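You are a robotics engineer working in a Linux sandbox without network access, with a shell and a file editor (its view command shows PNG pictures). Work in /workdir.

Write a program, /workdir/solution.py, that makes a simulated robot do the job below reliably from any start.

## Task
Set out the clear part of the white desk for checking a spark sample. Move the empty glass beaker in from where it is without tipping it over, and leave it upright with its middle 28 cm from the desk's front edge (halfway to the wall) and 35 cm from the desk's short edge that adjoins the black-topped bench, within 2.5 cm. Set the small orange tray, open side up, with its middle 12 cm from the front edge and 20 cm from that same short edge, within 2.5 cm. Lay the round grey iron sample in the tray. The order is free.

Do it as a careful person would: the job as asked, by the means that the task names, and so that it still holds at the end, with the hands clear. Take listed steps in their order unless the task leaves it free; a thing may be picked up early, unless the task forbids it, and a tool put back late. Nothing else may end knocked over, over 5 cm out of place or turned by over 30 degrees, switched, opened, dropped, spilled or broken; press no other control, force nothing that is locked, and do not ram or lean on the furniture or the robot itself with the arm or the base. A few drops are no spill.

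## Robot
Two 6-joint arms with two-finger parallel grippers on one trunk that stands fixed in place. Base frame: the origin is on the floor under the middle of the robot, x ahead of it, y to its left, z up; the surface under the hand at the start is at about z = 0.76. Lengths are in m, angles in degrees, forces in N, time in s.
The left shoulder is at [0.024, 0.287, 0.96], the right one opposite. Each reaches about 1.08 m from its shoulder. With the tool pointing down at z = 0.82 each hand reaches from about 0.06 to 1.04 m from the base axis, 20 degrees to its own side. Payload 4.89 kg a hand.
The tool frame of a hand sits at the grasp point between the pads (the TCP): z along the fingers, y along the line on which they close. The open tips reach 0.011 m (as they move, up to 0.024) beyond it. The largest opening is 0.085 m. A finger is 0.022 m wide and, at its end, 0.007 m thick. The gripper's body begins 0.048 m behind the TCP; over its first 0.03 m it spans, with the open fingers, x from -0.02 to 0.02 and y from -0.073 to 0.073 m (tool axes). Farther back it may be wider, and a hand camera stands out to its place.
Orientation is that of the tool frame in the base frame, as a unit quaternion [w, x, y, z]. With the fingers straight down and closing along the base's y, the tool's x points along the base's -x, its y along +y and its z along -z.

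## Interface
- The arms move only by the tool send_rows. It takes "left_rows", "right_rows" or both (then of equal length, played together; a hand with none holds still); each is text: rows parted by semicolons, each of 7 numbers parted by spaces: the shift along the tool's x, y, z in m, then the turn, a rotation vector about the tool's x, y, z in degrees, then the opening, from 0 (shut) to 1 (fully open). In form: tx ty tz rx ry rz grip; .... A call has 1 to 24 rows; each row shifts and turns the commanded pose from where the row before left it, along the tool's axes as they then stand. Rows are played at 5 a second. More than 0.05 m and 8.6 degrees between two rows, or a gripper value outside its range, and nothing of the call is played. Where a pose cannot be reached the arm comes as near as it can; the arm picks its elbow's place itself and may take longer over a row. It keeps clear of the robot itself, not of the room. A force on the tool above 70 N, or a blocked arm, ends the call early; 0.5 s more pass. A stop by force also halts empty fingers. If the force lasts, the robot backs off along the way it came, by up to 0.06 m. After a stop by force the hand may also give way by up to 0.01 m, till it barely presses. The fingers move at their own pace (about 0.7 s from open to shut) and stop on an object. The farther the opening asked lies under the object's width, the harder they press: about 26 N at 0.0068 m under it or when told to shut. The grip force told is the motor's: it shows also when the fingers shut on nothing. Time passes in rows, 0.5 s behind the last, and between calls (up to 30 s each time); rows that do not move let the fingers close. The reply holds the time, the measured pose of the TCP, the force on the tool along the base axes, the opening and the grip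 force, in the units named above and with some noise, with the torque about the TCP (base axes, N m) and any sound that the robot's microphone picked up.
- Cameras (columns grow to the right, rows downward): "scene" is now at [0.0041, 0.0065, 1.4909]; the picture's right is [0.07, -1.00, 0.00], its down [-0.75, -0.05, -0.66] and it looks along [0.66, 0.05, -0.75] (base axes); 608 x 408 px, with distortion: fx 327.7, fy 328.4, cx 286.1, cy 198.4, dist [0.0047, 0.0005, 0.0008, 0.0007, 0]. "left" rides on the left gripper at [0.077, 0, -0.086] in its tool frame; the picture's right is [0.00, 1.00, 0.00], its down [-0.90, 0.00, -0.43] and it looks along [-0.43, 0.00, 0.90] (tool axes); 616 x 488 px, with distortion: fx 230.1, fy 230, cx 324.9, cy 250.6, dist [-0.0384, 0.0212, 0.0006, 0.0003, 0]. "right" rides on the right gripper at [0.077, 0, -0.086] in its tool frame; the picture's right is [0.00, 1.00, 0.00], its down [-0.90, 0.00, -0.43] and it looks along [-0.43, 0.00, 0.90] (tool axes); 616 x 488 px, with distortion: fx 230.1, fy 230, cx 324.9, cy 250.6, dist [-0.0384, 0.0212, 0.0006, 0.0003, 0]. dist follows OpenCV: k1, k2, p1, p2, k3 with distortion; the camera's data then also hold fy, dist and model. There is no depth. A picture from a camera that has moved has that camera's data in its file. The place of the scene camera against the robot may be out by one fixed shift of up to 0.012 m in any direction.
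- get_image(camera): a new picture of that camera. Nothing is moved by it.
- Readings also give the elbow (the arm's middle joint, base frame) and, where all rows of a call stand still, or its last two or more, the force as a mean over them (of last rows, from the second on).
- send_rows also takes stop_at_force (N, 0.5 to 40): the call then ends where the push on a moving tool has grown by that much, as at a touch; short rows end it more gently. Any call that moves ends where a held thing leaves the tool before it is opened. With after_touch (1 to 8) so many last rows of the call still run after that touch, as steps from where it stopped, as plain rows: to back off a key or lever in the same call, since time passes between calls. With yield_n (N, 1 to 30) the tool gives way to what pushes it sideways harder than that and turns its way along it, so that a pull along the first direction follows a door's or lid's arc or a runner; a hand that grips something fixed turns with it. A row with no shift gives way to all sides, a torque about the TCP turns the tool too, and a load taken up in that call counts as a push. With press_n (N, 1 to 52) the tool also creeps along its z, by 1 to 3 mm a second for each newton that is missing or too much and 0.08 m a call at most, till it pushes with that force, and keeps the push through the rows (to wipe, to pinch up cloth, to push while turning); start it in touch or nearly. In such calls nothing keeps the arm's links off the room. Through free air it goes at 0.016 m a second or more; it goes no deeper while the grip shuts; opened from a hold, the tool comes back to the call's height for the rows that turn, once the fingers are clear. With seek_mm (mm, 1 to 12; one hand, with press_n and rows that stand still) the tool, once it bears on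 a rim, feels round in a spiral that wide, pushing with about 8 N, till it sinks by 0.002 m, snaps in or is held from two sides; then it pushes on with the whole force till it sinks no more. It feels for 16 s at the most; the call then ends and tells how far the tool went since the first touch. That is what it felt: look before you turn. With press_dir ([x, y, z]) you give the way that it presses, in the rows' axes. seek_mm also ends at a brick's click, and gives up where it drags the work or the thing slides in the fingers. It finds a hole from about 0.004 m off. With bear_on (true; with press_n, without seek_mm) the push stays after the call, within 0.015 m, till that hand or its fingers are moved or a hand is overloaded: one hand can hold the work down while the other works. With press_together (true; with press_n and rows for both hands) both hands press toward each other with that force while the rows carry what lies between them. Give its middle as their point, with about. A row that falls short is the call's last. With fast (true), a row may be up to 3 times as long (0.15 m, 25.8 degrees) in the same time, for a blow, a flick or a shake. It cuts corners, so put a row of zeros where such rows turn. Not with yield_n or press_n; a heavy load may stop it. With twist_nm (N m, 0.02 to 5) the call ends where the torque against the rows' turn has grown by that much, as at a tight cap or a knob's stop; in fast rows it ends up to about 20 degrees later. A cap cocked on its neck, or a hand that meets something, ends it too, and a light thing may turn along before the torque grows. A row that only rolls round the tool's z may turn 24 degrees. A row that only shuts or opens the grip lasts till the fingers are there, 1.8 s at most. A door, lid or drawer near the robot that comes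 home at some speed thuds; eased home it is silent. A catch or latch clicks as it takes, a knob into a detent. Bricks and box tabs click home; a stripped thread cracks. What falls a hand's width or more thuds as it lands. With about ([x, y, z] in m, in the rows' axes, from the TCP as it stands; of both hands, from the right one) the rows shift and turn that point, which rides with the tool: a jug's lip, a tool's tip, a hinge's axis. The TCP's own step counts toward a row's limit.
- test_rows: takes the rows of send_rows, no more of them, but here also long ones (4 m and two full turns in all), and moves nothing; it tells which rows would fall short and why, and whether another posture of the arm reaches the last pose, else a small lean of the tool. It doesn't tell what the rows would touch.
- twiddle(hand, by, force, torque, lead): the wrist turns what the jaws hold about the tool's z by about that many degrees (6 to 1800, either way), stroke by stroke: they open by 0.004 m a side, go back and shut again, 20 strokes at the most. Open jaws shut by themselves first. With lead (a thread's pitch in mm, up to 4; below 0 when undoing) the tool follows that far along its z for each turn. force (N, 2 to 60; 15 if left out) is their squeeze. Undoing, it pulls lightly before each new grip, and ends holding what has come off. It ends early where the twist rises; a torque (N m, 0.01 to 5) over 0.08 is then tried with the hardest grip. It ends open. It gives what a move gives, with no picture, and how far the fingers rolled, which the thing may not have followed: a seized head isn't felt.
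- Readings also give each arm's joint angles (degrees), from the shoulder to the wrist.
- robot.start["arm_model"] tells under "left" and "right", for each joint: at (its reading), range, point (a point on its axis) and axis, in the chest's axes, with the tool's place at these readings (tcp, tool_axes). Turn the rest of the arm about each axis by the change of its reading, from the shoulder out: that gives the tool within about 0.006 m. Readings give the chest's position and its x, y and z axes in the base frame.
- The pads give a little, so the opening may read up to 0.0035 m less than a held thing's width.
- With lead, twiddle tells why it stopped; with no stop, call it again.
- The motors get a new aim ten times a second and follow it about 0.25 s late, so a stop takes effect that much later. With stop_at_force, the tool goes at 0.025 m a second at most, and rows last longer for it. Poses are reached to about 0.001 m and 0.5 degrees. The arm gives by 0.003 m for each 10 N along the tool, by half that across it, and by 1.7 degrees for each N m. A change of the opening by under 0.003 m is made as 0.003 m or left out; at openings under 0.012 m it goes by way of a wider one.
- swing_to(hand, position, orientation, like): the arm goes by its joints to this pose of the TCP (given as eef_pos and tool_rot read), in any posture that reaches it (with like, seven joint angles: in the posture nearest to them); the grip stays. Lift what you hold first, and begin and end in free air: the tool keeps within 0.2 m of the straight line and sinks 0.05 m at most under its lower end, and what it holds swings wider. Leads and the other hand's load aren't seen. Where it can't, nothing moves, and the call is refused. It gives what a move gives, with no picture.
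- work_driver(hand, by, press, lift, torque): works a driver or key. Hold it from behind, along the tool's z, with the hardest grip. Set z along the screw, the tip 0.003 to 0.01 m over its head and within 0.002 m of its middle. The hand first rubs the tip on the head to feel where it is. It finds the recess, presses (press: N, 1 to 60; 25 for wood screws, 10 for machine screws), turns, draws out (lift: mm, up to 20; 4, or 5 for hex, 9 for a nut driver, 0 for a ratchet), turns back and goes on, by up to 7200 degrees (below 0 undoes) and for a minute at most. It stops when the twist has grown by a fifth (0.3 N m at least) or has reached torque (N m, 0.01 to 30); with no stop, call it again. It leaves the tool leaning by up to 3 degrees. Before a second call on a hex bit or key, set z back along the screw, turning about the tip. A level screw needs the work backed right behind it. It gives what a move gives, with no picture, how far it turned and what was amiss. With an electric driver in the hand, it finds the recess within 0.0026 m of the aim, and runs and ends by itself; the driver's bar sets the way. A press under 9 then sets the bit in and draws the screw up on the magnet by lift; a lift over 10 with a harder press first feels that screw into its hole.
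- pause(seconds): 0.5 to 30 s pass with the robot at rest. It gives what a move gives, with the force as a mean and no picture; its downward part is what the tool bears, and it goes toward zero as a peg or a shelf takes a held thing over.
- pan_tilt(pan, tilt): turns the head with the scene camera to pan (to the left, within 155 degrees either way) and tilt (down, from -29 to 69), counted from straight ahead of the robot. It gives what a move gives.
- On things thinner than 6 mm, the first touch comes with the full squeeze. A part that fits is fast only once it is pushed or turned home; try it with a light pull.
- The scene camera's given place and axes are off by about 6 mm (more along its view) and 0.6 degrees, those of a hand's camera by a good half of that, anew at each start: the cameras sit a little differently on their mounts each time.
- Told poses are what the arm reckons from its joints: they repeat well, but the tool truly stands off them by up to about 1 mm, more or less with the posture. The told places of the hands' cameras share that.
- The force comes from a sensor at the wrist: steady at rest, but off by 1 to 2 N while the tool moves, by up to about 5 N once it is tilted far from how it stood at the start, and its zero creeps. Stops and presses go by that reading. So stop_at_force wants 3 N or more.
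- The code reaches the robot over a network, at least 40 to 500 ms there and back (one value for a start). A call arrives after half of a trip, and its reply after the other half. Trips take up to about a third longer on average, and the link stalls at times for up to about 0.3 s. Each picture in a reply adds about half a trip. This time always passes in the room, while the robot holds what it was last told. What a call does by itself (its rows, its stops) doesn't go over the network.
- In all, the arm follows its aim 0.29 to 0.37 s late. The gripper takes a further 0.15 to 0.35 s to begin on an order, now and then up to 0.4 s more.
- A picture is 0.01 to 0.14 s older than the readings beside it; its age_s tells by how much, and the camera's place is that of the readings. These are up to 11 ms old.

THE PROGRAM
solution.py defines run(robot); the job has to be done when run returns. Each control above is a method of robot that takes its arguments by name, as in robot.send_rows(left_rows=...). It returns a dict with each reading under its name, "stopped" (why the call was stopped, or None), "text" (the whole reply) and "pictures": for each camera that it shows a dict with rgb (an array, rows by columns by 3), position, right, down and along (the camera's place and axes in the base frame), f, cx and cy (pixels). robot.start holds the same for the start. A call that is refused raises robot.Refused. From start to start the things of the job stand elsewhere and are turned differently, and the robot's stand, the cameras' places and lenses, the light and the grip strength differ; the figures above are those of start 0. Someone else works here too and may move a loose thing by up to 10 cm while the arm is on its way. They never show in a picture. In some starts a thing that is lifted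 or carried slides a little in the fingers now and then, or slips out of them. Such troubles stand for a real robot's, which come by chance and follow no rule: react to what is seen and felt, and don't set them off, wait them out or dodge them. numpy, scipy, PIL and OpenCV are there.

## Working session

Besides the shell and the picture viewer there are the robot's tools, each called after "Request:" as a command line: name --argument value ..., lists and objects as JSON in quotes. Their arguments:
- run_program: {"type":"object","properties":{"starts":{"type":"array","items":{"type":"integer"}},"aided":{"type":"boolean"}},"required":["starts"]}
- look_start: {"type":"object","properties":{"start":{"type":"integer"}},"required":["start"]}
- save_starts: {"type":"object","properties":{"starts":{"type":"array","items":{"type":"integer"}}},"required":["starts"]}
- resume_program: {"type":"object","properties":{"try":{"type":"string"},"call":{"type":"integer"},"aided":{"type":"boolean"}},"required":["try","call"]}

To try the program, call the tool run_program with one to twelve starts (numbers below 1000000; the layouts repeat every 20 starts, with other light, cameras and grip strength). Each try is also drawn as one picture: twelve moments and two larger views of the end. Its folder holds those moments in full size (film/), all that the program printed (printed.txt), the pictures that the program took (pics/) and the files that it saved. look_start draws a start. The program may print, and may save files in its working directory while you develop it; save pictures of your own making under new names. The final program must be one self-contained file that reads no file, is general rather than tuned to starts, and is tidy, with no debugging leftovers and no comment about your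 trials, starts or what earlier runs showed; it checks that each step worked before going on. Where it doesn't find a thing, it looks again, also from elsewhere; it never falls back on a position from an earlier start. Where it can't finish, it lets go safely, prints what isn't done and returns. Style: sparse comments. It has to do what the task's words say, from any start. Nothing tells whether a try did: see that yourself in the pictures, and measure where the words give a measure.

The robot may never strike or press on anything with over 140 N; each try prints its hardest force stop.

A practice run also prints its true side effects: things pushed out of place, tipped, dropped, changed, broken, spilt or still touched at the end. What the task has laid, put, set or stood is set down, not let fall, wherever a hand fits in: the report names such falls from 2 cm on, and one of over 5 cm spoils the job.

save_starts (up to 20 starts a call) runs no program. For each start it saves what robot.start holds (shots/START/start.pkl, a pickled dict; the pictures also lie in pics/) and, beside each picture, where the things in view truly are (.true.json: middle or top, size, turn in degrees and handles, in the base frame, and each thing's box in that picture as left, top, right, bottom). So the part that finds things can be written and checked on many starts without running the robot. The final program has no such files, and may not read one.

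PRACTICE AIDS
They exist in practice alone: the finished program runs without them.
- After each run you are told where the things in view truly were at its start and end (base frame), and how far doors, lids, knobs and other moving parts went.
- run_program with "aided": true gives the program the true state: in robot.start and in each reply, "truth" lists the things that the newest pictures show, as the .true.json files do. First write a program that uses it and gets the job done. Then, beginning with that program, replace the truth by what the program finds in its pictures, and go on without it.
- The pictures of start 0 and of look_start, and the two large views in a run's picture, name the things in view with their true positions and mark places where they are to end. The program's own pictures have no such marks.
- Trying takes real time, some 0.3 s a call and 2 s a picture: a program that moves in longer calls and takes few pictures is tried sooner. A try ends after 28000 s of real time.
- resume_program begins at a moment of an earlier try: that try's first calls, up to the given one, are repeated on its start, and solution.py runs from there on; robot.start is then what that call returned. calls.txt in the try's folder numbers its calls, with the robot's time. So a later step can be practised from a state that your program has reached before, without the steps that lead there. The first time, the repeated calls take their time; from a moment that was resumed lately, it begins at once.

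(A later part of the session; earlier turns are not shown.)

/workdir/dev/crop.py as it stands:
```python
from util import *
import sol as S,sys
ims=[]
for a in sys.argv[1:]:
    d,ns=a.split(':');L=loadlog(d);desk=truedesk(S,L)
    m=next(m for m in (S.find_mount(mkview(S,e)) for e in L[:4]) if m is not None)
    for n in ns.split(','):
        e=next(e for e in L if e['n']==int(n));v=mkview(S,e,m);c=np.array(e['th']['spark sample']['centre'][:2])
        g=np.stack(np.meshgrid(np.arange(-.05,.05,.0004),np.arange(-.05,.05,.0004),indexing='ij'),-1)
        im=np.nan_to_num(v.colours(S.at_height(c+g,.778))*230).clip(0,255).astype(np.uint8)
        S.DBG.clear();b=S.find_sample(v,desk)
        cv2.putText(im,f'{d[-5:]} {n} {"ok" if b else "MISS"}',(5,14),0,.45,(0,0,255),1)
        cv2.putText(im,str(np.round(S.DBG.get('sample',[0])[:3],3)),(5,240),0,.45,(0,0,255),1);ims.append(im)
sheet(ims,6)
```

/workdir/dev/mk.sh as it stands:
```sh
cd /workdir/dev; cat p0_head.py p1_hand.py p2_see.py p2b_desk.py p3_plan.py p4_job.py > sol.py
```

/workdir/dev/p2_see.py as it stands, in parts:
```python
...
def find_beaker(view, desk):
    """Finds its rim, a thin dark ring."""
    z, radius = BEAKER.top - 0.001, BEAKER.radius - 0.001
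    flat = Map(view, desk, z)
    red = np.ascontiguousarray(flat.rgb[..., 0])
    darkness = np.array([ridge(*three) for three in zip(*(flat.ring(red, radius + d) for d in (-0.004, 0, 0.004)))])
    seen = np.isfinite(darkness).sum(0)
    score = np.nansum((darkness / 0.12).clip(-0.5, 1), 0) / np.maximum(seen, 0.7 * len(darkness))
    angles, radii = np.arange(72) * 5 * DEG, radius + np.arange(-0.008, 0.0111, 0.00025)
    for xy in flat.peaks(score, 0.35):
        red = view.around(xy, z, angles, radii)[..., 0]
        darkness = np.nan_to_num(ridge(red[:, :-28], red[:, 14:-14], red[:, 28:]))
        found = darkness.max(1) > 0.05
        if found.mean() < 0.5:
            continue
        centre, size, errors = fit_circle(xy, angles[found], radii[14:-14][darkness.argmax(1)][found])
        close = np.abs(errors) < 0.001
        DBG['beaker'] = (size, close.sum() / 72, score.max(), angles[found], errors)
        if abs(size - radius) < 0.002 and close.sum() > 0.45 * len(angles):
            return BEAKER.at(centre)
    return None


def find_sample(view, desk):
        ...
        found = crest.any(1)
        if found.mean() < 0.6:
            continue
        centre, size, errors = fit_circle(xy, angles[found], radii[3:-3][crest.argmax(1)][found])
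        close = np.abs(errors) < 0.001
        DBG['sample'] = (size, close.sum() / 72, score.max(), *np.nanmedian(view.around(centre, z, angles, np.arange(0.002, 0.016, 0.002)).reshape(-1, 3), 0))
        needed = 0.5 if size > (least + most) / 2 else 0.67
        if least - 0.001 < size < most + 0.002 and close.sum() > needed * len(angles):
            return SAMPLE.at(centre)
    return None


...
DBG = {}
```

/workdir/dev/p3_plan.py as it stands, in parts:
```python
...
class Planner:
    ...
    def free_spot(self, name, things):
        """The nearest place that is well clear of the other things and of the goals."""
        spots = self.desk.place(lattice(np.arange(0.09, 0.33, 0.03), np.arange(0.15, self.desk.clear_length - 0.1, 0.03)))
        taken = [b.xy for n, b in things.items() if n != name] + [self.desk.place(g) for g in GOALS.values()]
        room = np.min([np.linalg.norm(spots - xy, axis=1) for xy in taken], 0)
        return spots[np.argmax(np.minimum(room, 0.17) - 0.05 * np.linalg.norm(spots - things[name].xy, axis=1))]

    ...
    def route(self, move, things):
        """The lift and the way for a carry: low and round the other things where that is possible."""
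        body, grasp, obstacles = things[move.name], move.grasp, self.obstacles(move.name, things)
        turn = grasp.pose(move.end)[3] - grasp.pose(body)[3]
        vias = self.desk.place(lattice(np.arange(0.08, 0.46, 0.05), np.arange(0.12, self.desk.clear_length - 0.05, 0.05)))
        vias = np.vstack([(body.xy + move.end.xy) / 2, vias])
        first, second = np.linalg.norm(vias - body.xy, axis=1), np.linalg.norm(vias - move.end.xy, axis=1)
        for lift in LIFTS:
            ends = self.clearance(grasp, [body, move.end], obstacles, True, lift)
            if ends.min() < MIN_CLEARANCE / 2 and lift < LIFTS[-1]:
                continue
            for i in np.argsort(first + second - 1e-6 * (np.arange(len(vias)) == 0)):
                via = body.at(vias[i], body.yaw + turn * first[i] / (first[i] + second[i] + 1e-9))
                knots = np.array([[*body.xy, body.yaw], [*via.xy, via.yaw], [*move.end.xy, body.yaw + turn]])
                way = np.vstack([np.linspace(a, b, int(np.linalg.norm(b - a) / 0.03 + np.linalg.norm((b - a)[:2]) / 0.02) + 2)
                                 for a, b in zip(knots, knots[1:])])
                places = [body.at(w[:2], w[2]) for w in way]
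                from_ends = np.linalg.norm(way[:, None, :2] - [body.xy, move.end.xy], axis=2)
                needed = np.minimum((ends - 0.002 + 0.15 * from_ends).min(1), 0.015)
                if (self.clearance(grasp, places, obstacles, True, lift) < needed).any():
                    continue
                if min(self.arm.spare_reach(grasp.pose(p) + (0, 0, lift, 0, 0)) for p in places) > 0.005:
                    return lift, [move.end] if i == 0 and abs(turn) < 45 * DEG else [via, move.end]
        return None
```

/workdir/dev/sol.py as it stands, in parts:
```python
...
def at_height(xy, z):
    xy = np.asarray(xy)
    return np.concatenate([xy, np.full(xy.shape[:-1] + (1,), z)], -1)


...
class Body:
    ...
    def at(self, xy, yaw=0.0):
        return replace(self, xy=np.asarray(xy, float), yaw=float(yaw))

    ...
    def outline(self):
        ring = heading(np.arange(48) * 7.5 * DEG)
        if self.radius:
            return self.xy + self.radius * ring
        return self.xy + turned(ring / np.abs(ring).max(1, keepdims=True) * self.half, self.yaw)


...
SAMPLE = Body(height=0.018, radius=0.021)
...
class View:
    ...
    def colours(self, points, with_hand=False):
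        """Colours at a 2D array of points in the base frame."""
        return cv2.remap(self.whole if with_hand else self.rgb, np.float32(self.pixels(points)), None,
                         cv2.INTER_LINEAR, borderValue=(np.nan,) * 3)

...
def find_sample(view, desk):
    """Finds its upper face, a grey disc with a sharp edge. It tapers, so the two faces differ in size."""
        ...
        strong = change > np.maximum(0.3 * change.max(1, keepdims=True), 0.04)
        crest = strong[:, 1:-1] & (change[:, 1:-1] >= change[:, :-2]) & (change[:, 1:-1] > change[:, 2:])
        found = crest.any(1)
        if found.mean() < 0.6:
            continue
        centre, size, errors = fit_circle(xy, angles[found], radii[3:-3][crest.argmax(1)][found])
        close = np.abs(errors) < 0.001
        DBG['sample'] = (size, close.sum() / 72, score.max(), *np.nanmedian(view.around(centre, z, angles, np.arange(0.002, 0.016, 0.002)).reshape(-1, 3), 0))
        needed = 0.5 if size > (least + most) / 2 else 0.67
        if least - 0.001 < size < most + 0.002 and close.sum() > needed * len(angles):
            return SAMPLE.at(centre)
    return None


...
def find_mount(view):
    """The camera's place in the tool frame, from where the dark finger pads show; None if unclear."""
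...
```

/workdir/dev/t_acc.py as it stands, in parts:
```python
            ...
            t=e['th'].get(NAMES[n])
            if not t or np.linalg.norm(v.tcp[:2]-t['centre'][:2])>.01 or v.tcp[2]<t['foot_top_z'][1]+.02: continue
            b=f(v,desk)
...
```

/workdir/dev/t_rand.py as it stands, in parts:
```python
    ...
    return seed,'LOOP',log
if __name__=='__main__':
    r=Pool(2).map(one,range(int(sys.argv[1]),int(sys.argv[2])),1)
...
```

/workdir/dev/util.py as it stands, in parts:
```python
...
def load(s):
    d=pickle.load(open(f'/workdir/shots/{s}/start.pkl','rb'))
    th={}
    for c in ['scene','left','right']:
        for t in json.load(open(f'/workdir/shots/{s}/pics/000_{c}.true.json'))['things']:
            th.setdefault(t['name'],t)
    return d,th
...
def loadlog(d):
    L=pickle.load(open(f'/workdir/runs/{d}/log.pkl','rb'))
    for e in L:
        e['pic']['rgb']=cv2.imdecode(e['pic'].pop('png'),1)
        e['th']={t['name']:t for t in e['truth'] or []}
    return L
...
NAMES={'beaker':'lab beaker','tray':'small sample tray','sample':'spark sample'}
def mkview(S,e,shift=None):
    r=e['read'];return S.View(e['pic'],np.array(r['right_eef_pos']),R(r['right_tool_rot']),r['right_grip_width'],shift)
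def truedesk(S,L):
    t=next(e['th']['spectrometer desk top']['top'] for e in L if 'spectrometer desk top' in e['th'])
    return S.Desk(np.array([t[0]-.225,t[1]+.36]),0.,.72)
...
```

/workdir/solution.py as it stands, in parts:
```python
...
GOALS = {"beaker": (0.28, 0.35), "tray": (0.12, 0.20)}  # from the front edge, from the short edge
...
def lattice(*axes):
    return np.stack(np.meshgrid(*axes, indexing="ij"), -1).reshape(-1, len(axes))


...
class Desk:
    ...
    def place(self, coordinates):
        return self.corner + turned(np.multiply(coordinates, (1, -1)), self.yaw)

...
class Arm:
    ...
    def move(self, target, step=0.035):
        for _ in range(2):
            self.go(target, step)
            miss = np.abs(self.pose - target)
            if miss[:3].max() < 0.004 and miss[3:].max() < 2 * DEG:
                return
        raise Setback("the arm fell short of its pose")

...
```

```bash
cd /workdir/dev; cat show.py; python - <<'E'
from util import *
L=loadlog('017_start7');print([(e['n'],np.round(e['th']['spark sample']['centre'],3).tolist()) for e in L[-40:] if 'spark sample' in e['th']][:8])
L=loadlog('017_start11');print([(e['n'],round(e['read']['right_eef_pos'][2],3),np.round(e['th']['spark sample']['centre'],3).tolist()) for e in L if 'spark sample' in e['th']])
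E
grep -n "" ../runs/017_start11/trace.txt | head -70 | cut -c1-170
```

```text
from util import *
import sol as S,sys
ims=[]
for a in sys.argv[1:]:
    d,ns=a.split(':');d=os.path.basename(glob.glob('../runs/'+d)[0])
    L=loadlog(d)
    for n in ns.split(','):
        e=next(e for e in L if e['n']==int(n));im=e['pic']['rgb'].copy()
        cv2.putText(im,f'{d} {n}',(5,18),0,.55,(0,0,255),1);ims.append(im)
sheet(ims,3,scale=.85)
[(73, [0.54, -0.167, 0.769]), (81, [0.551, -0.04, 0.769]), (83, [0.551, -0.04, 0.769]), (85, [0.551, -0.04, 0.769]), (87, [0.551, -0.04, 0.769]), (89, [0.551, -0.04, 0.769]), (92, [0.551, -0.04, 0.769]), (102, [0.627, 0.108, 0.78])]
[(5, 0.966, [0.709, -0.174, 0.769]), (7, 0.965, [0.709, -0.174, 0.769]), (9, 0.966, [0.709, -0.174, 0.769]), (11, 0.964, [0.709, -0.174, 0.769]), (13, 0.905, [0.709, -0.174, 0.769]), (15, 0.895, [0.709, -0.174, 0.769]), (18, 0.823, [0.709, -0.174, 0.769]), (22, 0.849, [0.709, -0.174, 0.769]), (27, 0.964, [0.709, -0.174, 0.769]), (29, 0.906, [0.709, -0.174, 0.769]), (31, 0.824, [0.709, -0.174, 0.769]), (34, 0.778, [0.709, -0.174, 0.769]), (39, 0.802, [0.709, -0.174, 0.769]), (44, 0.965, [0.709, -0.174, 0.769]), (46, 0.905, [0.709, -0.174, 0.769]), (48, 0.818, [0.747, -0.14, 0.769]), (51, 0.905, [0.747, -0.14, 0.769]), (54, 0.964, [0.747, -0.14, 0.769]), (56, 0.966, [0.747, -0.14, 0.769]), (58, 0.964, [0.747, -0.14, 0.769]), (60, 0.905, [0.747, -0.14, 0.769]), (62, 0.819, [0.747, -0.14, 0.769]), (65, 0.787, [0.747, -0.14, 0.769]), (76, 0.966, [0.623, 0.129, 0.773]), (78, 0.964, [0.623, 0.129, 0.773]), (80, 0.965, [0.623, 0.129, 0.773]), (82, 0.906, [0.623, 0.129, 0.773]), (84, 0.823, [0.623, 0.129, 0.773]), (87, 0.778, [0.623, 0.129, 0.773]), (91, 0.803, [0.616, 0.142, 0.797]), (96, 0.965, [0.616, 0.142, 0.773]), (98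, 0.965, [0.616, 0.142, 0.773]), (100, 0.964, [0.616, 0.142, 0.773])]
1:  #1 t=2.6 l 9  [0.3793, 0.4395, 1.0299] w 0.0851 0.0 [0.1, -0.3, -0.1] 
2:  #2 t=3.9 l 2  [0.381, 0.4396, 1.0801] w 0.0851 0.0 [-0.2, 0.1, -1.2] 
3:  #3 t=5.2 r 2  [0.4903, -0.2714, 0.9645] w 0.0851 0.1 [-0.1, 0.2, 0.1] 
4:  #4 t=7.9 r 9  [0.57, 0.0206, 0.9658] w 0.0851 0.0 [-0.1, -1.0, 0.1] 
5:  #5 picture beaker [0.673, -0.073, 0.807] -11.0 0 tray [0.539, -0.2, 0.772] -90.0 0 sample [0.709, -0.174, 0.769] 57.0 0
6:  #6 t=10.2 r 3  [0.6298, 0.0699, 0.9649] w 0.0851 0.0 [-0.2, 0.1, -0.5] 
7:  #7 picture beaker [0.673, -0.073, 0.807] -11.0 0 tray [0.539, -0.2, 0.772] -90.0 0 sample [0.709, -0.174, 0.769] 57.0 0
8:  #8 t=12.6 r 5  [0.6444, -0.0807, 0.9655] w 0.0851 0.0 [-0.5, 0.0, -0.8] 
9:  #9 picture beaker [0.673, -0.073, 0.807] -11.0 0 tray [0.539, -0.2, 0.772] -90.0 0 sample [0.709, -0.174, 0.769] 57.0 0
10:DESK [0.4906 0.3487] 0.41 0.708 mount [-1.6 -1.6 -2. ]
11:  #10 t=14.2 r 1  [0.6438, -0.0794, 0.9642] w 0.0851 0.1 [-0.2, 0.0, -0.5] 
12:  #11 picture beaker [0.673, -0.073, 0.807] -11.0 0 tray [0.539, -0.2, 0.772] -90.0 0 sample [0.709, -0.174, 0.769] 57.0 0
13:     seen beaker [ 0.6766 -0.0734] 0 tray [ 0.5406 -0.201 ] 90 sample [ 0.7104 -0.1748] 0
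14:MOVE beaker from [ 0.677 -0.073] to [0.773 0.001] yaw 0->0 tilt 0 w 0.071 merit 0.0225 cpu 4.2
15:  #12 t=21.4 r 3  [0.6759, -0.0739, 0.9053] w 0.0851 0.0 [1.1, -0.3, -0.3] 
16:  #13 picture beaker [0.673, -0.073, 0.807] -11.0 0 tray [0.539, -0.2, 0.772] -90.0 0 sample [0.709, -0.174, 0.769] 57.0 0
17:     seen beaker [ 0.6765 -0.0731] 0 tray [ 0.5402 -0.2007] 90 sample [ 0.7103 -0.1746] 0
18:  #14 t=23.8 r 1  [0.6774, -0.0732, 0.8949] w 0.0851 0.0 [0.0, 0.5, -0.1] 
19:  #15 picture beaker [0.673, -0.073, 0.807] -11.0 0 tray [0.539, -0.2, 0.772] -90.0 0 sample [0.709, -0.174, 0.769] 57.0 0
20:     seen beaker [ 0.6766 -0.0739] 0 tray [ 0.5403 -0.2013] -90 sample [ 0.7104 -0.1751] 0
21:  #16 t=26.2 r 1  [0.676, -0.0728, 0.895] w 0.0851 0.0 [-0.1, -0.3, -0.5] 
22:  #17 t=30.2 r 15 F [0.6764, -0.0748, 0.823] w 0.0851 0.0 [0.0, 0.3, 0.0] 
23:  #18 picture beaker [0.673, -0.073, 0.807] -11.0 0 tray [0.539, -0.2, 0.772] -90.0 0 sample [0.709, -0.174, 0.769] 57.0 0
24:     seen
25:  #19 t=33.2 r 3  [0.6764, -0.0748, 0.824] w 0.0713 40.8 [0.8, 0.2, 2.2] 
26:  #20 t=35.0 r 4  [0.6761, -0.074, 0.847] w 0.0713 40.8 [0.6, -0.3, -0.9] 
27:  #21 t=39.5 r 18  [0.7736, 0.0002, 0.8489] w 0.0713 40.3 [-0.1, -0.3, -1.4] 
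28:  #22 picture beaker [0.77, 0.001, 0.832] -11.0 0 tray [0.539, -0.2, 0.772] -90.0 0 sample [0.709, -0.174, 0.769] 57.0 0
29:     seen sample [ 0.7098 -0.1747] 0
30:  #23 t=44.1 r 13 F [0.7739, -0.0, 0.8244] w 0.0713 40.8 [0.9, -0.4, -0.1] stopped in row 13 (right hand): the force on the tool changed by as much as was asked; the c
31:  #24 t=46.2 r 3  [0.7739, -0.0, 0.8245] w 0.0849 0.1 [0.8, -0.2, -0.2] 
32:  #25 t=48.5 r 7  [0.7741, -0.0001, 0.9051] w 0.0849 0.1 [0.2, 0.0, -0.3] 
33:  #26 t=50.4 r 5  [0.6442, -0.0809, 0.9641] w 0.0849 0.1 [-0.2, 0.1, -0.5] 
34:  #27 picture beaker [0.771, 0.001, 0.807] -11.0 0 tray [0.539, -0.2, 0.772] -90.0 0 sample [0.709, -0.174, 0.769] 57.0 0
35:     seen beaker [0.7741 0.0018] 0 tray [ 0.5405 -0.2011] 90 sample [ 0.7098 -0.1749] 0
36:MOVE tray from [ 0.54  -0.201] to [0.612 0.15 ] yaw -90->-90 tilt 0 w 0.075 merit 0.0209 cpu 1.1
37:  #28 t=57.1 r 16  [0.5399, -0.2003, 0.9059] w 0.0849 0.0 [0.3, -0.2, -0.4] 
38:  #29 picture beaker [0.771, 0.001, 0.807] -11.0 0 tray [0.539, -0.2, 0.772] -90.0 0 sample [0.709, -0.174, 0.769] 57.0 0
39:     seen tray [ 0.5403 -0.2008] 90 sample [ 0.7108 -0.1744] 0
40:  #30 t=60.6 r 6  [0.5395, -0.2011, 0.8239] w 0.0849 0.0 [0.1, 0.1, -0.5] 
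41:  #31 picture beaker [0.771, 0.001, 0.807] -11.0 0 tray [0.539, -0.2, 0.772] -90.0 0 sample [0.709, -0.174, 0.769] 57.0 0
42:     seen tray [ 0.5399 -0.2008] 90 sample [ 0.7112 -0.174 ] 0
43:  #32 t=63.2 r 1  [0.5407, -0.201, 0.8241] w 0.0849 0.1 [-0.3, 0.1, -0.5] 
44:  #33 t=66.1 r 10 F [0.5398, -0.2, 0.7777] w 0.0849 0.1 [-0.2, -0.3, -0.5] 
45:  #34 picture beaker [0.771, 0.001, 0.807] -11.0 0 tray [0.539, -0.2, 0.772] -90.0 0 sample [0.709, -0.174, 0.769] 57.0 0
46:     seen tray [ 0.5395 -0.2012] -90
47:  #35 t=69.3 r 3  [0.5397, -0.2, 0.7781] w 0.0752 41.6 [0.2, -0.5, 0.4] 
48:  #36 t=70.8 r 3  [0.5396, -0.201, 0.8024] w 0.0752 41.6 [0.7, -0.3, -1.0] 
49:  #37 t=76.6 r 24  [0.5905, 0.0534, 0.8029] w 0.0752 41.6 [0.4, -0.3, -1.2] 
50:  #38 t=79.3 r 9  [0.6121, 0.15, 0.8024] w 0.0752 42.1 [0.4, -0.7, -0.1] 
51:  #39 picture beaker [0.771, 0.001, 0.807] -11.0 0 tray [0.612, 0.15, 0.796] -89.0 0 sample [0.709, -0.174, 0.769] 57.0 0
52:     seen
53:  #40 t=83.9 r 13 F [0.6128, 0.1503, 0.7785] w 0.0752 41.8 [0.2, -0.2, 0.0] stopped in row 13 (right hand): the force on the tool changed by as much as was asked; the 
54:  #41 t=85.8 r 3  [0.6127, 0.1494, 0.7784] w 0.0851 0.0 [0.6, 0.9, -0.3] 
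55:  #42 t=89.0 r 11  [0.6119, 0.1493, 0.9049] w 0.0851 0.1 [0.0, -0.3, -0.9] 
56:  #43 t=93.1 r 16  [0.6436, -0.0802, 0.9649] w 0.0851 0.2 [0.0, 1.4, -0.7] 
57:  #44 picture beaker [0.771, 0.001, 0.807] -11.0 0 tray [0.612, 0.15, 0.772] -89.0 0 sample [0.709, -0.174, 0.769] 57.0 0
58:     seen beaker [0.7758 0.0025] 0 tray [0.6142 0.1522] -89 sample [ 0.7112 -0.1749] 0
59:MOVE sample from [ 0.711 -0.175] to [0.614 0.152] yaw 0->1 tilt 0 w 0.042 merit 0.0076 cpu 0.9
60:  #45 t=97.0 r 4  [0.7109, -0.1754, 0.9055] w 0.0851 0.0 [0.1, 0.0, -0.4] 
61:  #46 picture beaker [0.771, 0.001, 0.807] -11.0 0 tray [0.612, 0.15, 0.772] -89.0 0 sample [0.709, -0.174, 0.769] 57.0 0
62:     seen sample [ 0.7104 -0.1748] 0
63:  #47 t=100.4 r 6  [0.7105, -0.1743, 0.8178] w 0.0623 0.1 [0.3, 0.2, 0.2] 
64:  #48 picture beaker [0.771, 0.001, 0.807] -11.0 0 tray [0.612, 0.15, 0.772] -89.0 0 sample [0.747, -0.14, 0.769] 59.0 0
65:     seen sample [ 0.7493 -0.1405] 0
66:Trying again: the sample is not where it was.
67:MOVE sample from [ 0.749 -0.14 ] to [0.614 0.152] yaw 15->1 tilt 0 w 0.042 merit 0.0073 cpu 0.9
68:  #49 t=104.4 r 5  [0.7103, -0.1751, 0.9049] w 0.0623 0.0 [0.6, 0.0, -0.9] 
69:  #50 t=106.0 r 3  [0.7488, -0.1403, 0.9053] w 0.0623 0.0 [0.2, -0.3, 0.0] 
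70:  #51 picture beaker [0.771, 0.001, 0.807] -11.0 0 tray [0.612, 0.15, 0.772] -89.0 0 sample [0.747, -0.14, 0.769] 59.0 0
```

View /workdir/runs/017_start7/film.png

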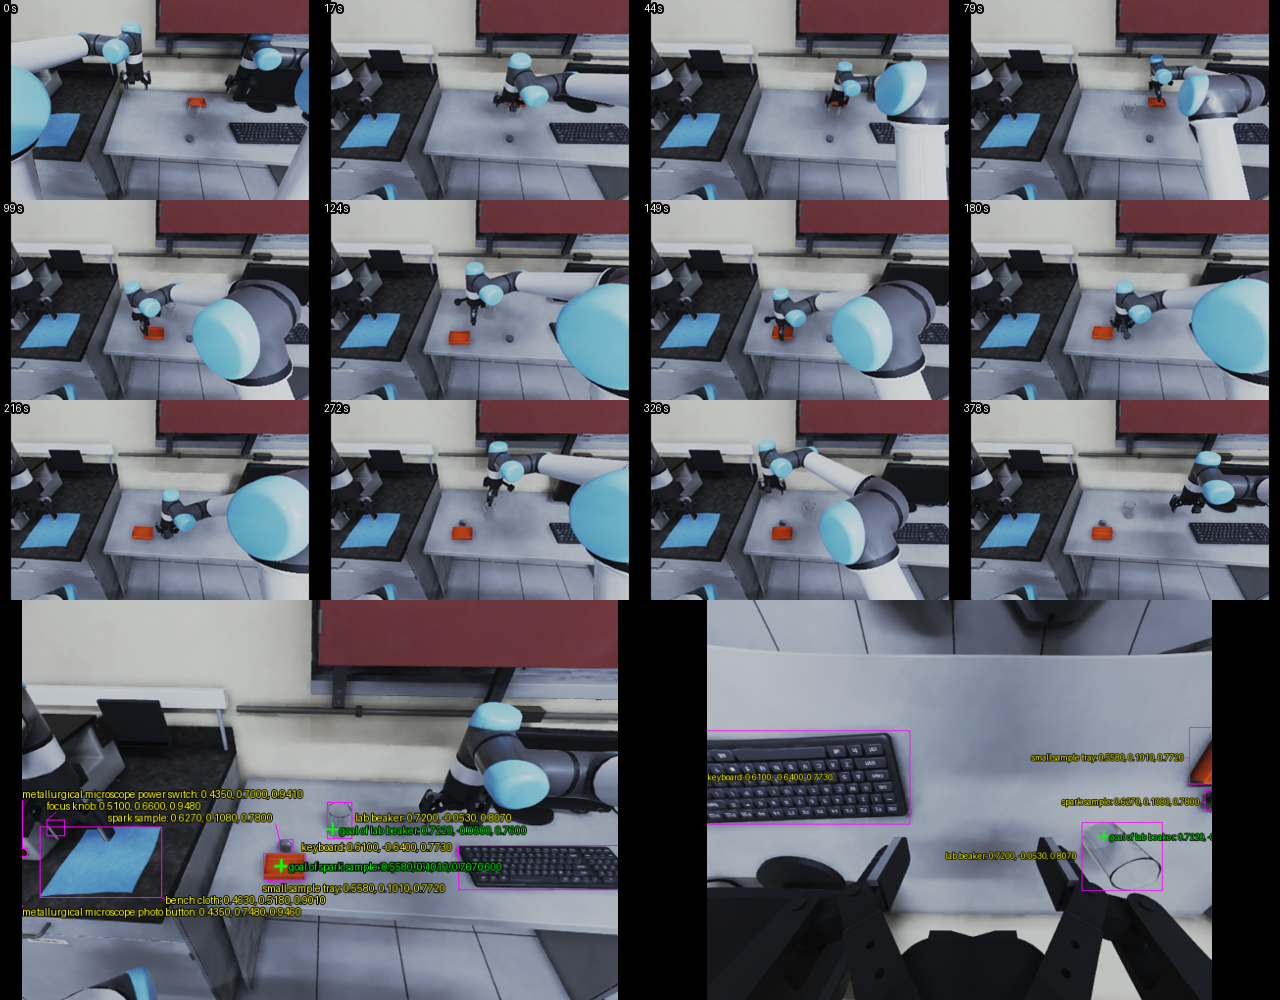

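```bash
cd /workdir/dev; python crop.py 017_start11:46,51,60 017_start7:102; cp /tmp/z.png /tmp/z1.png; python - <<'E'
from util import *
L=loadlog('017_start7');print([e['n'] for e in L[-40:] if 'spark sample' in e['th']])
E
python show.py 017_start11:51 017_start7:102,108
```

```text
[73, 81, 83, 85, 87, 89, 92, 102, 104, 106, 108, 110, 112, 114, 116, 118, 120, 122, 124, 126, 128, 130, 132, 134, 136, 138, 140, 142, 144, 146, 148, 150, 152, 154, 156, 158, 160, 162, 164, 166]
```

View /tmp/z1.png

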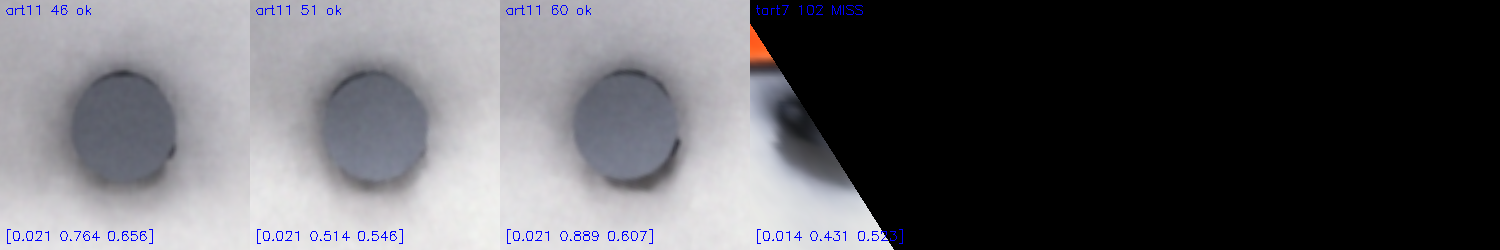

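View /tmp/z.png

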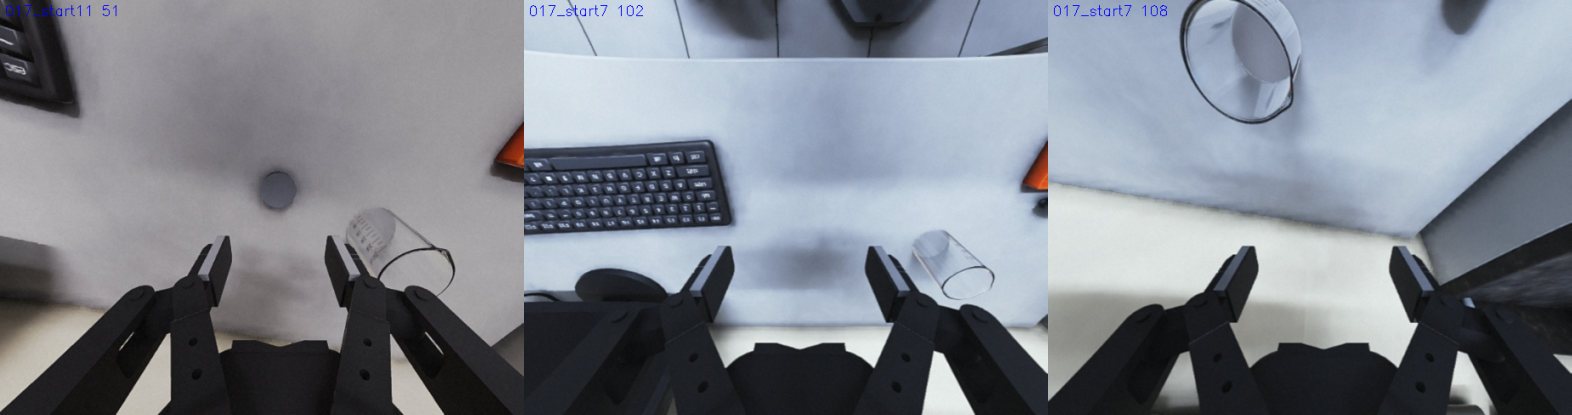

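```bash
cd /workdir/dev; cat > t_cand.py <<'E'
from util import *
import sys,importlib.util
from multiprocessing import Pool
src=open('sol.py').read().replace("        needed = 0.5 if size","        CAND.append((centre, size, errors, xy))\n        continue\n        needed = 0.5 if size")+"\nCAND=[]\n"
open('/tmp/solc.py','w').write(src);sys.path.insert(0,'/tmp');import solc as S
def one(d):
    out=[];L=loadlog(d);desk=truedesk(S,L)
    m=next(m for m in (S.find_mount(mkview(S,e)) for e in L[:4]) if m is not None)
    for e in L:
        if e['holding']=='sample': continue
        v=mkview(S,e,m);S.CAND.clear();S.find_sample(v,desk)
        t=e['th'].get(NAMES['sample']);b=e['th'].get(NAMES['beaker']);vis=0
        if t:
            if t['centre'][2]>.776 and e['holding']!='tray': continue
            vis=np.isfinite(v.colours(S.at_height(S.SAMPLE.at(t['centre'][:2]).outline(),t['foot_top_z'][1])[None])[0,:,0]).mean()
        out.append(dict(d=d,n=e['n'],z=v.tcp[2],hold=e['holding'],vis=vis,t=t and np.array(t['centre'][:2]),b=b and np.array(b['centre'][:2]),c=list(S.CAND)))
    return out
if __name__=='__main__':
    cv2.setNumThreads(1)
    ds=sorted(os.path.basename(x) for p in sys.argv[1:] for x in glob.glob('../runs/'+p))
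    pickle.dump(sum(Pool(2).map(one,ds,1),[]),open('/tmp/cand.pkl','wb'))
E
time python t_cand.py '00[6-9]_*' '01[0-7]_*'
```

```text
real	5m58.097s
user	11m2.426s
sys	0m22.240s
```

```bash
cd /workdir/dev; cat > t_rule.py <<'E'
import pickle,numpy as np
R=pickle.load(open('/tmp/cand.pkl','rb'))
def ev(tol,big,small,verbose=False,best=False):
    ok=miss=ghost=0;F=[];M=[];errs=[]
    for r in R:
        c=None;sc=0
        for centre,size,errors,xy in r['c']:
            sh=(np.abs(errors)<tol).sum()/72
            if .0175<size<.023 and sh>(big if size>.01975 else small) and sh>sc:
                c=centre;sc=sh;sz=size
                if not best: break
        if c is None:
            if r['vis']>.9 and r['z']>.8: miss+=1;M.append((r['d'],r['n'],round(r['z'],3)))
        elif r['t'] is not None and np.linalg.norm(c-r['t'])<.009: ok+=1;errs.append(np.linalg.norm(c-r['t']))
        elif r['b'] is not None and np.linalg.norm(c-r['b'])<.045: ghost+=1
        else: F.append((r['d'],r['n'],round(r['z'],3),round(sz,4),round(sc,2),r['t'] is not None and round(np.linalg.norm(c-r['t']),3)))
    print(tol,big,small,best,'ok',ok,'miss',miss,'ghost',ghost,'false',len(F),'err %.2f %.1f'%(np.mean(errs)*1e3,np.max(errs)*1e3))
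    if verbose: print(F,M)
ev(.001,.5,.67,True)
for tol in (.0013,.0015,.002):
    for big in (.55,.6,.65,.7):
        ev(tol,big,big+.15)
E
python t_rule.py
```

```text
0.001 0.5 0.67 False ok 925 miss 9 ghost 5 false 0 err 1.59 8.1
[] [('011_start12', 39, np.float64(0.806)), ('011_start2', 23, np.float64(0.805)), ('013_start15', 91, np.float64(0.803)), ('013_start4', 32, np.float64(0.966)), ('013_start4', 45, np.float64(0.803)), ('013_start4', 95, np.float64(0.802)), ('015_start9', 126, np.float64(0.818)), ('016_start5', 79, np.float64(0.803)), ('017_start11', 91, np.float64(0.803))]
0.0013 0.55 0.7000000000000001 False ok 923 miss 8 ghost 4 false 0 err 1.59 8.1
0.0013 0.6 0.75 False ok 910 miss 9 ghost 0 false 0 err 1.59 8.1
0.0013 0.65 0.8 False ok 898 miss 12 ghost 0 false 0 err 1.60 8.1
0.0013 0.7 0.85 False ok 868 miss 22 ghost 0 false 0 err 1.59 8.1
0.0015 0.55 0.7000000000000001 False ok 924 miss 8 ghost 9 false 0 err 1.59 8.1
0.0015 0.6 0.75 False ok 913 miss 9 ghost 2 false 0 err 1.59 8.1
0.0015 0.65 0.8 False ok 900 miss 11 ghost 0 false 0 err 1.60 8.1
0.0015 0.7 0.85 False ok 876 miss 18 ghost 0 false 0 err 1.59 8.1
0.002 0.55 0.7000000000000001 False ok 926 miss 8 ghost 20 false 3 err 1.59 8.1
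0.002 0.6 0.75 False ok 921 miss 8 ghost 9 false 0 err 1.60 8.1
0.002 0.65 0.8 False ok 910 miss 9 ghost 1 false 0 err 1.60 8.1
0.002 0.7 0.85 False ok 886 miss 12 ghost 0 false 0 err 1.59 8.1
```

```bash
cd /workdir/dev; python - <<'E'
import pickle,numpy as np
R=pickle.load(open('/tmp/cand.pkl','rb'))
for tol in (.001,.0013,.0015):
    L=[]
    for r in R:
        if r['t'] is not None and r['vis']>.9 and r['z']>.81:
            sh=max([(np.abs(e)<tol).sum()/72 for c,s,e,_ in r['c'] if np.linalg.norm(c-r['t'])<.009]+[0])
            L.append((round(sh,2),r['d'][1:3]+r['d'][9:],r['n']))
    print(tol,len(L),[(float(a),b,c) for a,b,c in sorted(L)[:14]])
E
python crop.py 013_start4:32 015_start9:126
```

```text
0.001 818 [(0.39, '159', 126), (0.51, '134', 32), (0.6, '117', 55), (0.6, '1711', 51), (0.61, '072', 45), (0.61, '0814', 11), (0.62, '0811', 7), (0.62, '0814', 37), (0.62, '1011', 7), (0.62, '1711', 7), (0.64, '0814', 18), (0.65, '0938', 50), (0.65, '108', 53), (0.67, '0814', 9)]
0.0013 818 [(0.44, '159', 126), (0.61, '072', 45), (0.62, '117', 55), (0.65, '1711', 51), (0.67, '0811', 7), (0.68, '0814', 37), (0.68, '1011', 7), (0.69, '0814', 11), (0.69, '0814', 18), (0.71, '134', 32), (0.72, '0938', 46), (0.72, '108', 53), (0.72, '134', 15), (0.72, '168', 52)]
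0.0015 818 [(0.5, '159', 126), (0.61, '072', 45), (0.64, '117', 55), (0.68, '1011', 7), (0.69, '1711', 51), (0.71, '0811', 7), (0.72, '0814', 37), (0.74, '0814', 11), (0.74, '0924', 48), (0.74, '134', 32), (0.74, '1711', 7), (0.75, '074', 53), (0.75, '134', 15), (0.76, '159', 192)]
```

View /tmp/z.png

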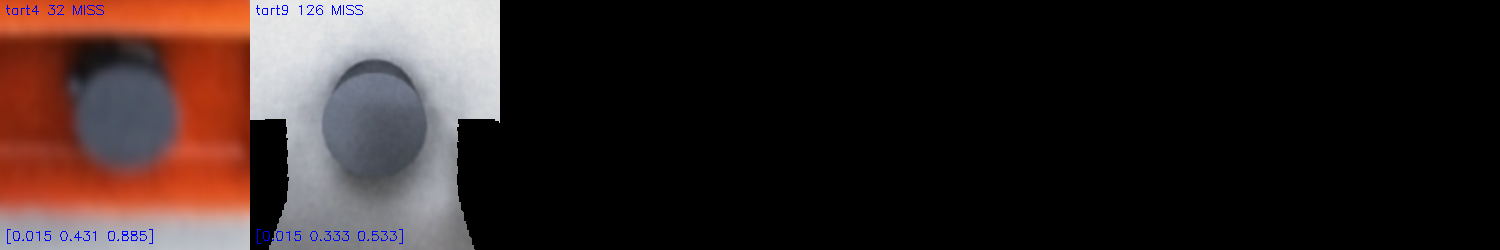

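```bash
cd /workdir/dev; python - <<'E'
s=open('p2_see.py').read()
old=s[s.index("        close = np.abs(errors) < 0.001\n        DBG['sample']"):s.index("            return SAMPLE.at(centre)")]
new="""        close = np.abs(errors) < 0.0013
        DBG['sample'] = (size, close.sum() / 72, score.max())
        needed = 0.55 if size > (least + most) / 2 else 0.7
        if least - 0.001 < size < most + 0.002 and close.sum() > needed * len(angles):
"""
open('p2_see.py','w').write(s.replace(old,new))
E
cat > mkfinal.sh <<'E'
cd /workdir/dev; sh mk.sh; grep -v 'DBG' sol.py > ../solution.py; python -c "import ast;ast.parse(open('../solution.py').read())"
E
sh mkfinal.sh; cd ..; wc solution.py; python -m pyflakes solution.py 2>&1 | head; python -m pycodestyle --max-line-length=120 solution.py 2>&1 | head -20; awk 'length>120{print FILENAME": "FNR": "length}' solution.py; grep -n '#' solution.py; grep -n -B3 -A3 '^FINDERS\|^# ---' solution.py
```

```text
  957  4948 43154 solution.py
python3.13: No module named pyflakes
python3.13: No module named pycodestyle
solution.py: 669: 122
solution.py: 709: 122
solution.py: 719: 126
19:GOALS = {"beaker": (0.28, 0.35), "tray": (0.12, 0.20)}  # from the front edge, from the short edge
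24:LOOK_Z = DESK_Z + 0.205  # any higher, and the wrist comes near the wall cabinet
135:        blocks = [((DESK_DEPTH, -1), (1, 2), 1.0),  # wall
136:                  ((-0.2, -1), (1, 0), 0.15),  # bench
137:                  ((0, end), (1, 2), 0.03),  # keyboard
138:                  ((0.65 * DESK_DEPTH, end + 0.04), (1, 2), 0.35)]  # screen behind it
143:# ---------------------------------------------------------------- the hand
291:# ---------------------------------------------------------------- seeing
529:# ---------------------------------------------------------------- planning
535:LIFTS = (0.025, 0.042, 0.12)  # over the desk, over the tray or keyboard, over the beaker
732:# ---------------------------------------------------------------- the job
738:                (0.20, 0.50, -70, 0), (0.20, 0.36, 70, 0), (0.24, 0.14, 0, 5)]  # place, yaw and tilt in degrees
784:            # From over the top, the desk's front face cannot be taken for a part of it.
887:            self.arm.feel_to(below, step=0.0025)  # a true touch stops it again at once
140-                for a, b, height in blocks]
141-
142-
143:# ---------------------------------------------------------------- the hand
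144-
145-def tool_axes(yaw, tilt):
146-    """Fingers down, leaning by tilt towards the heading yaw and closing across it."""
--
288-        self.send([[0] * 6] * 3)
289-
290-
291:# ---------------------------------------------------------------- seeing
292-
293-class View:
294-    """A hand camera's picture, balanced so that the desk is white; the hand itself is NaN."""
--
458-    return None
459-
460-
461:FINDERS = {"beaker": find_beaker, "tray": find_tray, "sample": find_sample}
462-
463-
464-def find_mount(view):
--
526-    dark = cv2.morphologyEx(dark, cv2.MORPH_OPEN, np.ones((37, 21), np.uint8), borderValue=0)
527-    return lengths[dark.any(0).argmax()] if dark.any() else None
528-
529:# ---------------------------------------------------------------- planning
530-
531-MIN_CLEARANCE = 0.004
532-GOOD_CLEARANCE = 0.025
--
729-
730-
731-
732:# ---------------------------------------------------------------- the job
733-
734-PARK_LEFT = np.array([0.38, 0.44, 1.08, 0, 0])
735-DESK_VIEWS = [(0.57, 0.02), (0.62, 0.10), (0.52, 0.06), (0.68, 0.02), (0.60, -0.06)]
```

```bash
cd /workdir/dev; python - <<'E'
s=open('p3_plan.py').read()
s=s.replace("""        spots = self.desk.place(lattice(np.arange(0.09, 0.33, 0.03), np.arange(0.15, self.desk.clear_length - 0.1, 0.03)))
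""","""        desk = self.desk
        spots = desk.place(lattice(np.arange(0.09, 0.33, 0.03), np.arange(0.15, desk.clear_length - 0.1, 0.03)))
""").replace("[self.desk.place(g) for g in GOALS.values()]","[desk.place(g) for g in GOALS.values()]")
s=s.replace("""        vias = self.desk.place(lattice(np.arange(0.08, 0.46, 0.05), np.arange(0.12, self.desk.clear_length - 0.05, 0.05)))
        vias = np.vstack([(body.xy + move.end.xy) / 2, vias])
""","""        grid = lattice(np.arange(0.08, 0.46, 0.05), np.arange(0.12, self.desk.clear_length - 0.05, 0.05))
        vias = np.vstack([(body.xy + move.end.xy) / 2, self.desk.place(grid)])
""")
s=s.replace("""                way = np.vstack([np.linspace(a, b, int(np.linalg.norm(b - a) / 0.03 + np.linalg.norm((b - a)[:2]) / 0.02) + 2)
                                 for a, b in zip(knots, knots[1:])])
""","""                legs = np.diff(knots, axis=0)
                counts = np.linalg.norm(legs, axis=1) / 0.03 + np.linalg.norm(legs[:, :2], axis=1) / 0.02
                way = np.vstack([np.linspace(a, b, int(n) + 2) for a, b, n in zip(knots, knots[1:], counts)])
""")
open('p3_plan.py','w').write('\n\n'+s.strip('\n')+'\n')
for f in ('p2b_desk.py','p4_job.py'):
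    s=open(f).read();open(f,'w').write('\n\n'+s.strip('\n')+'\n')
E
sh mkfinal.sh; cd ..; awk 'length>120{print FILENAME": "FNR": "length}' solution.py; python - <<'E'
import ast,re,collections
src=open('/workdir/solution.py').read();t=ast.parse(src)
print('triple blank',re.findall(r'\n\n\n\n',src), 'DBG' in src)
names=collections.Counter(re.findall(r'[A-Za-z_]\w*',src))
print('used once:',[n.name for n in ast.walk(t) if isinstance(n,(ast.FunctionDef,ast.ClassDef)) and names[n.name]<2],[n.id for n in ast.walk(t) if isinstance(n,ast.Name) and isinstance(n.ctx,ast.Store) and names[n.id]<2],[n.attr for n in ast.walk(t) if isinstance(n,ast.Attribute) and isinstance(n.ctx,ast.Store) and names[n.attr]<2])
for f in ast.walk(t):
    if isinstance(f,ast.FunctionDef):
        st={n.id for n in ast.walk(f) if isinstance(n,ast.Name) and isinstance(n.ctx,ast.Store)}|{a.arg for a in f.args.args}
        ld={n.id for n in ast.walk(f) if isinstance(n,ast.Name) and isinstance(n.ctx,ast.Load)}
        if st-ld-{'_','self'}: print(f.name,st-ld)
E
cp solution.py dev/final_v1.py
```

```text
triple blank [] False
used once: [] [] []
```

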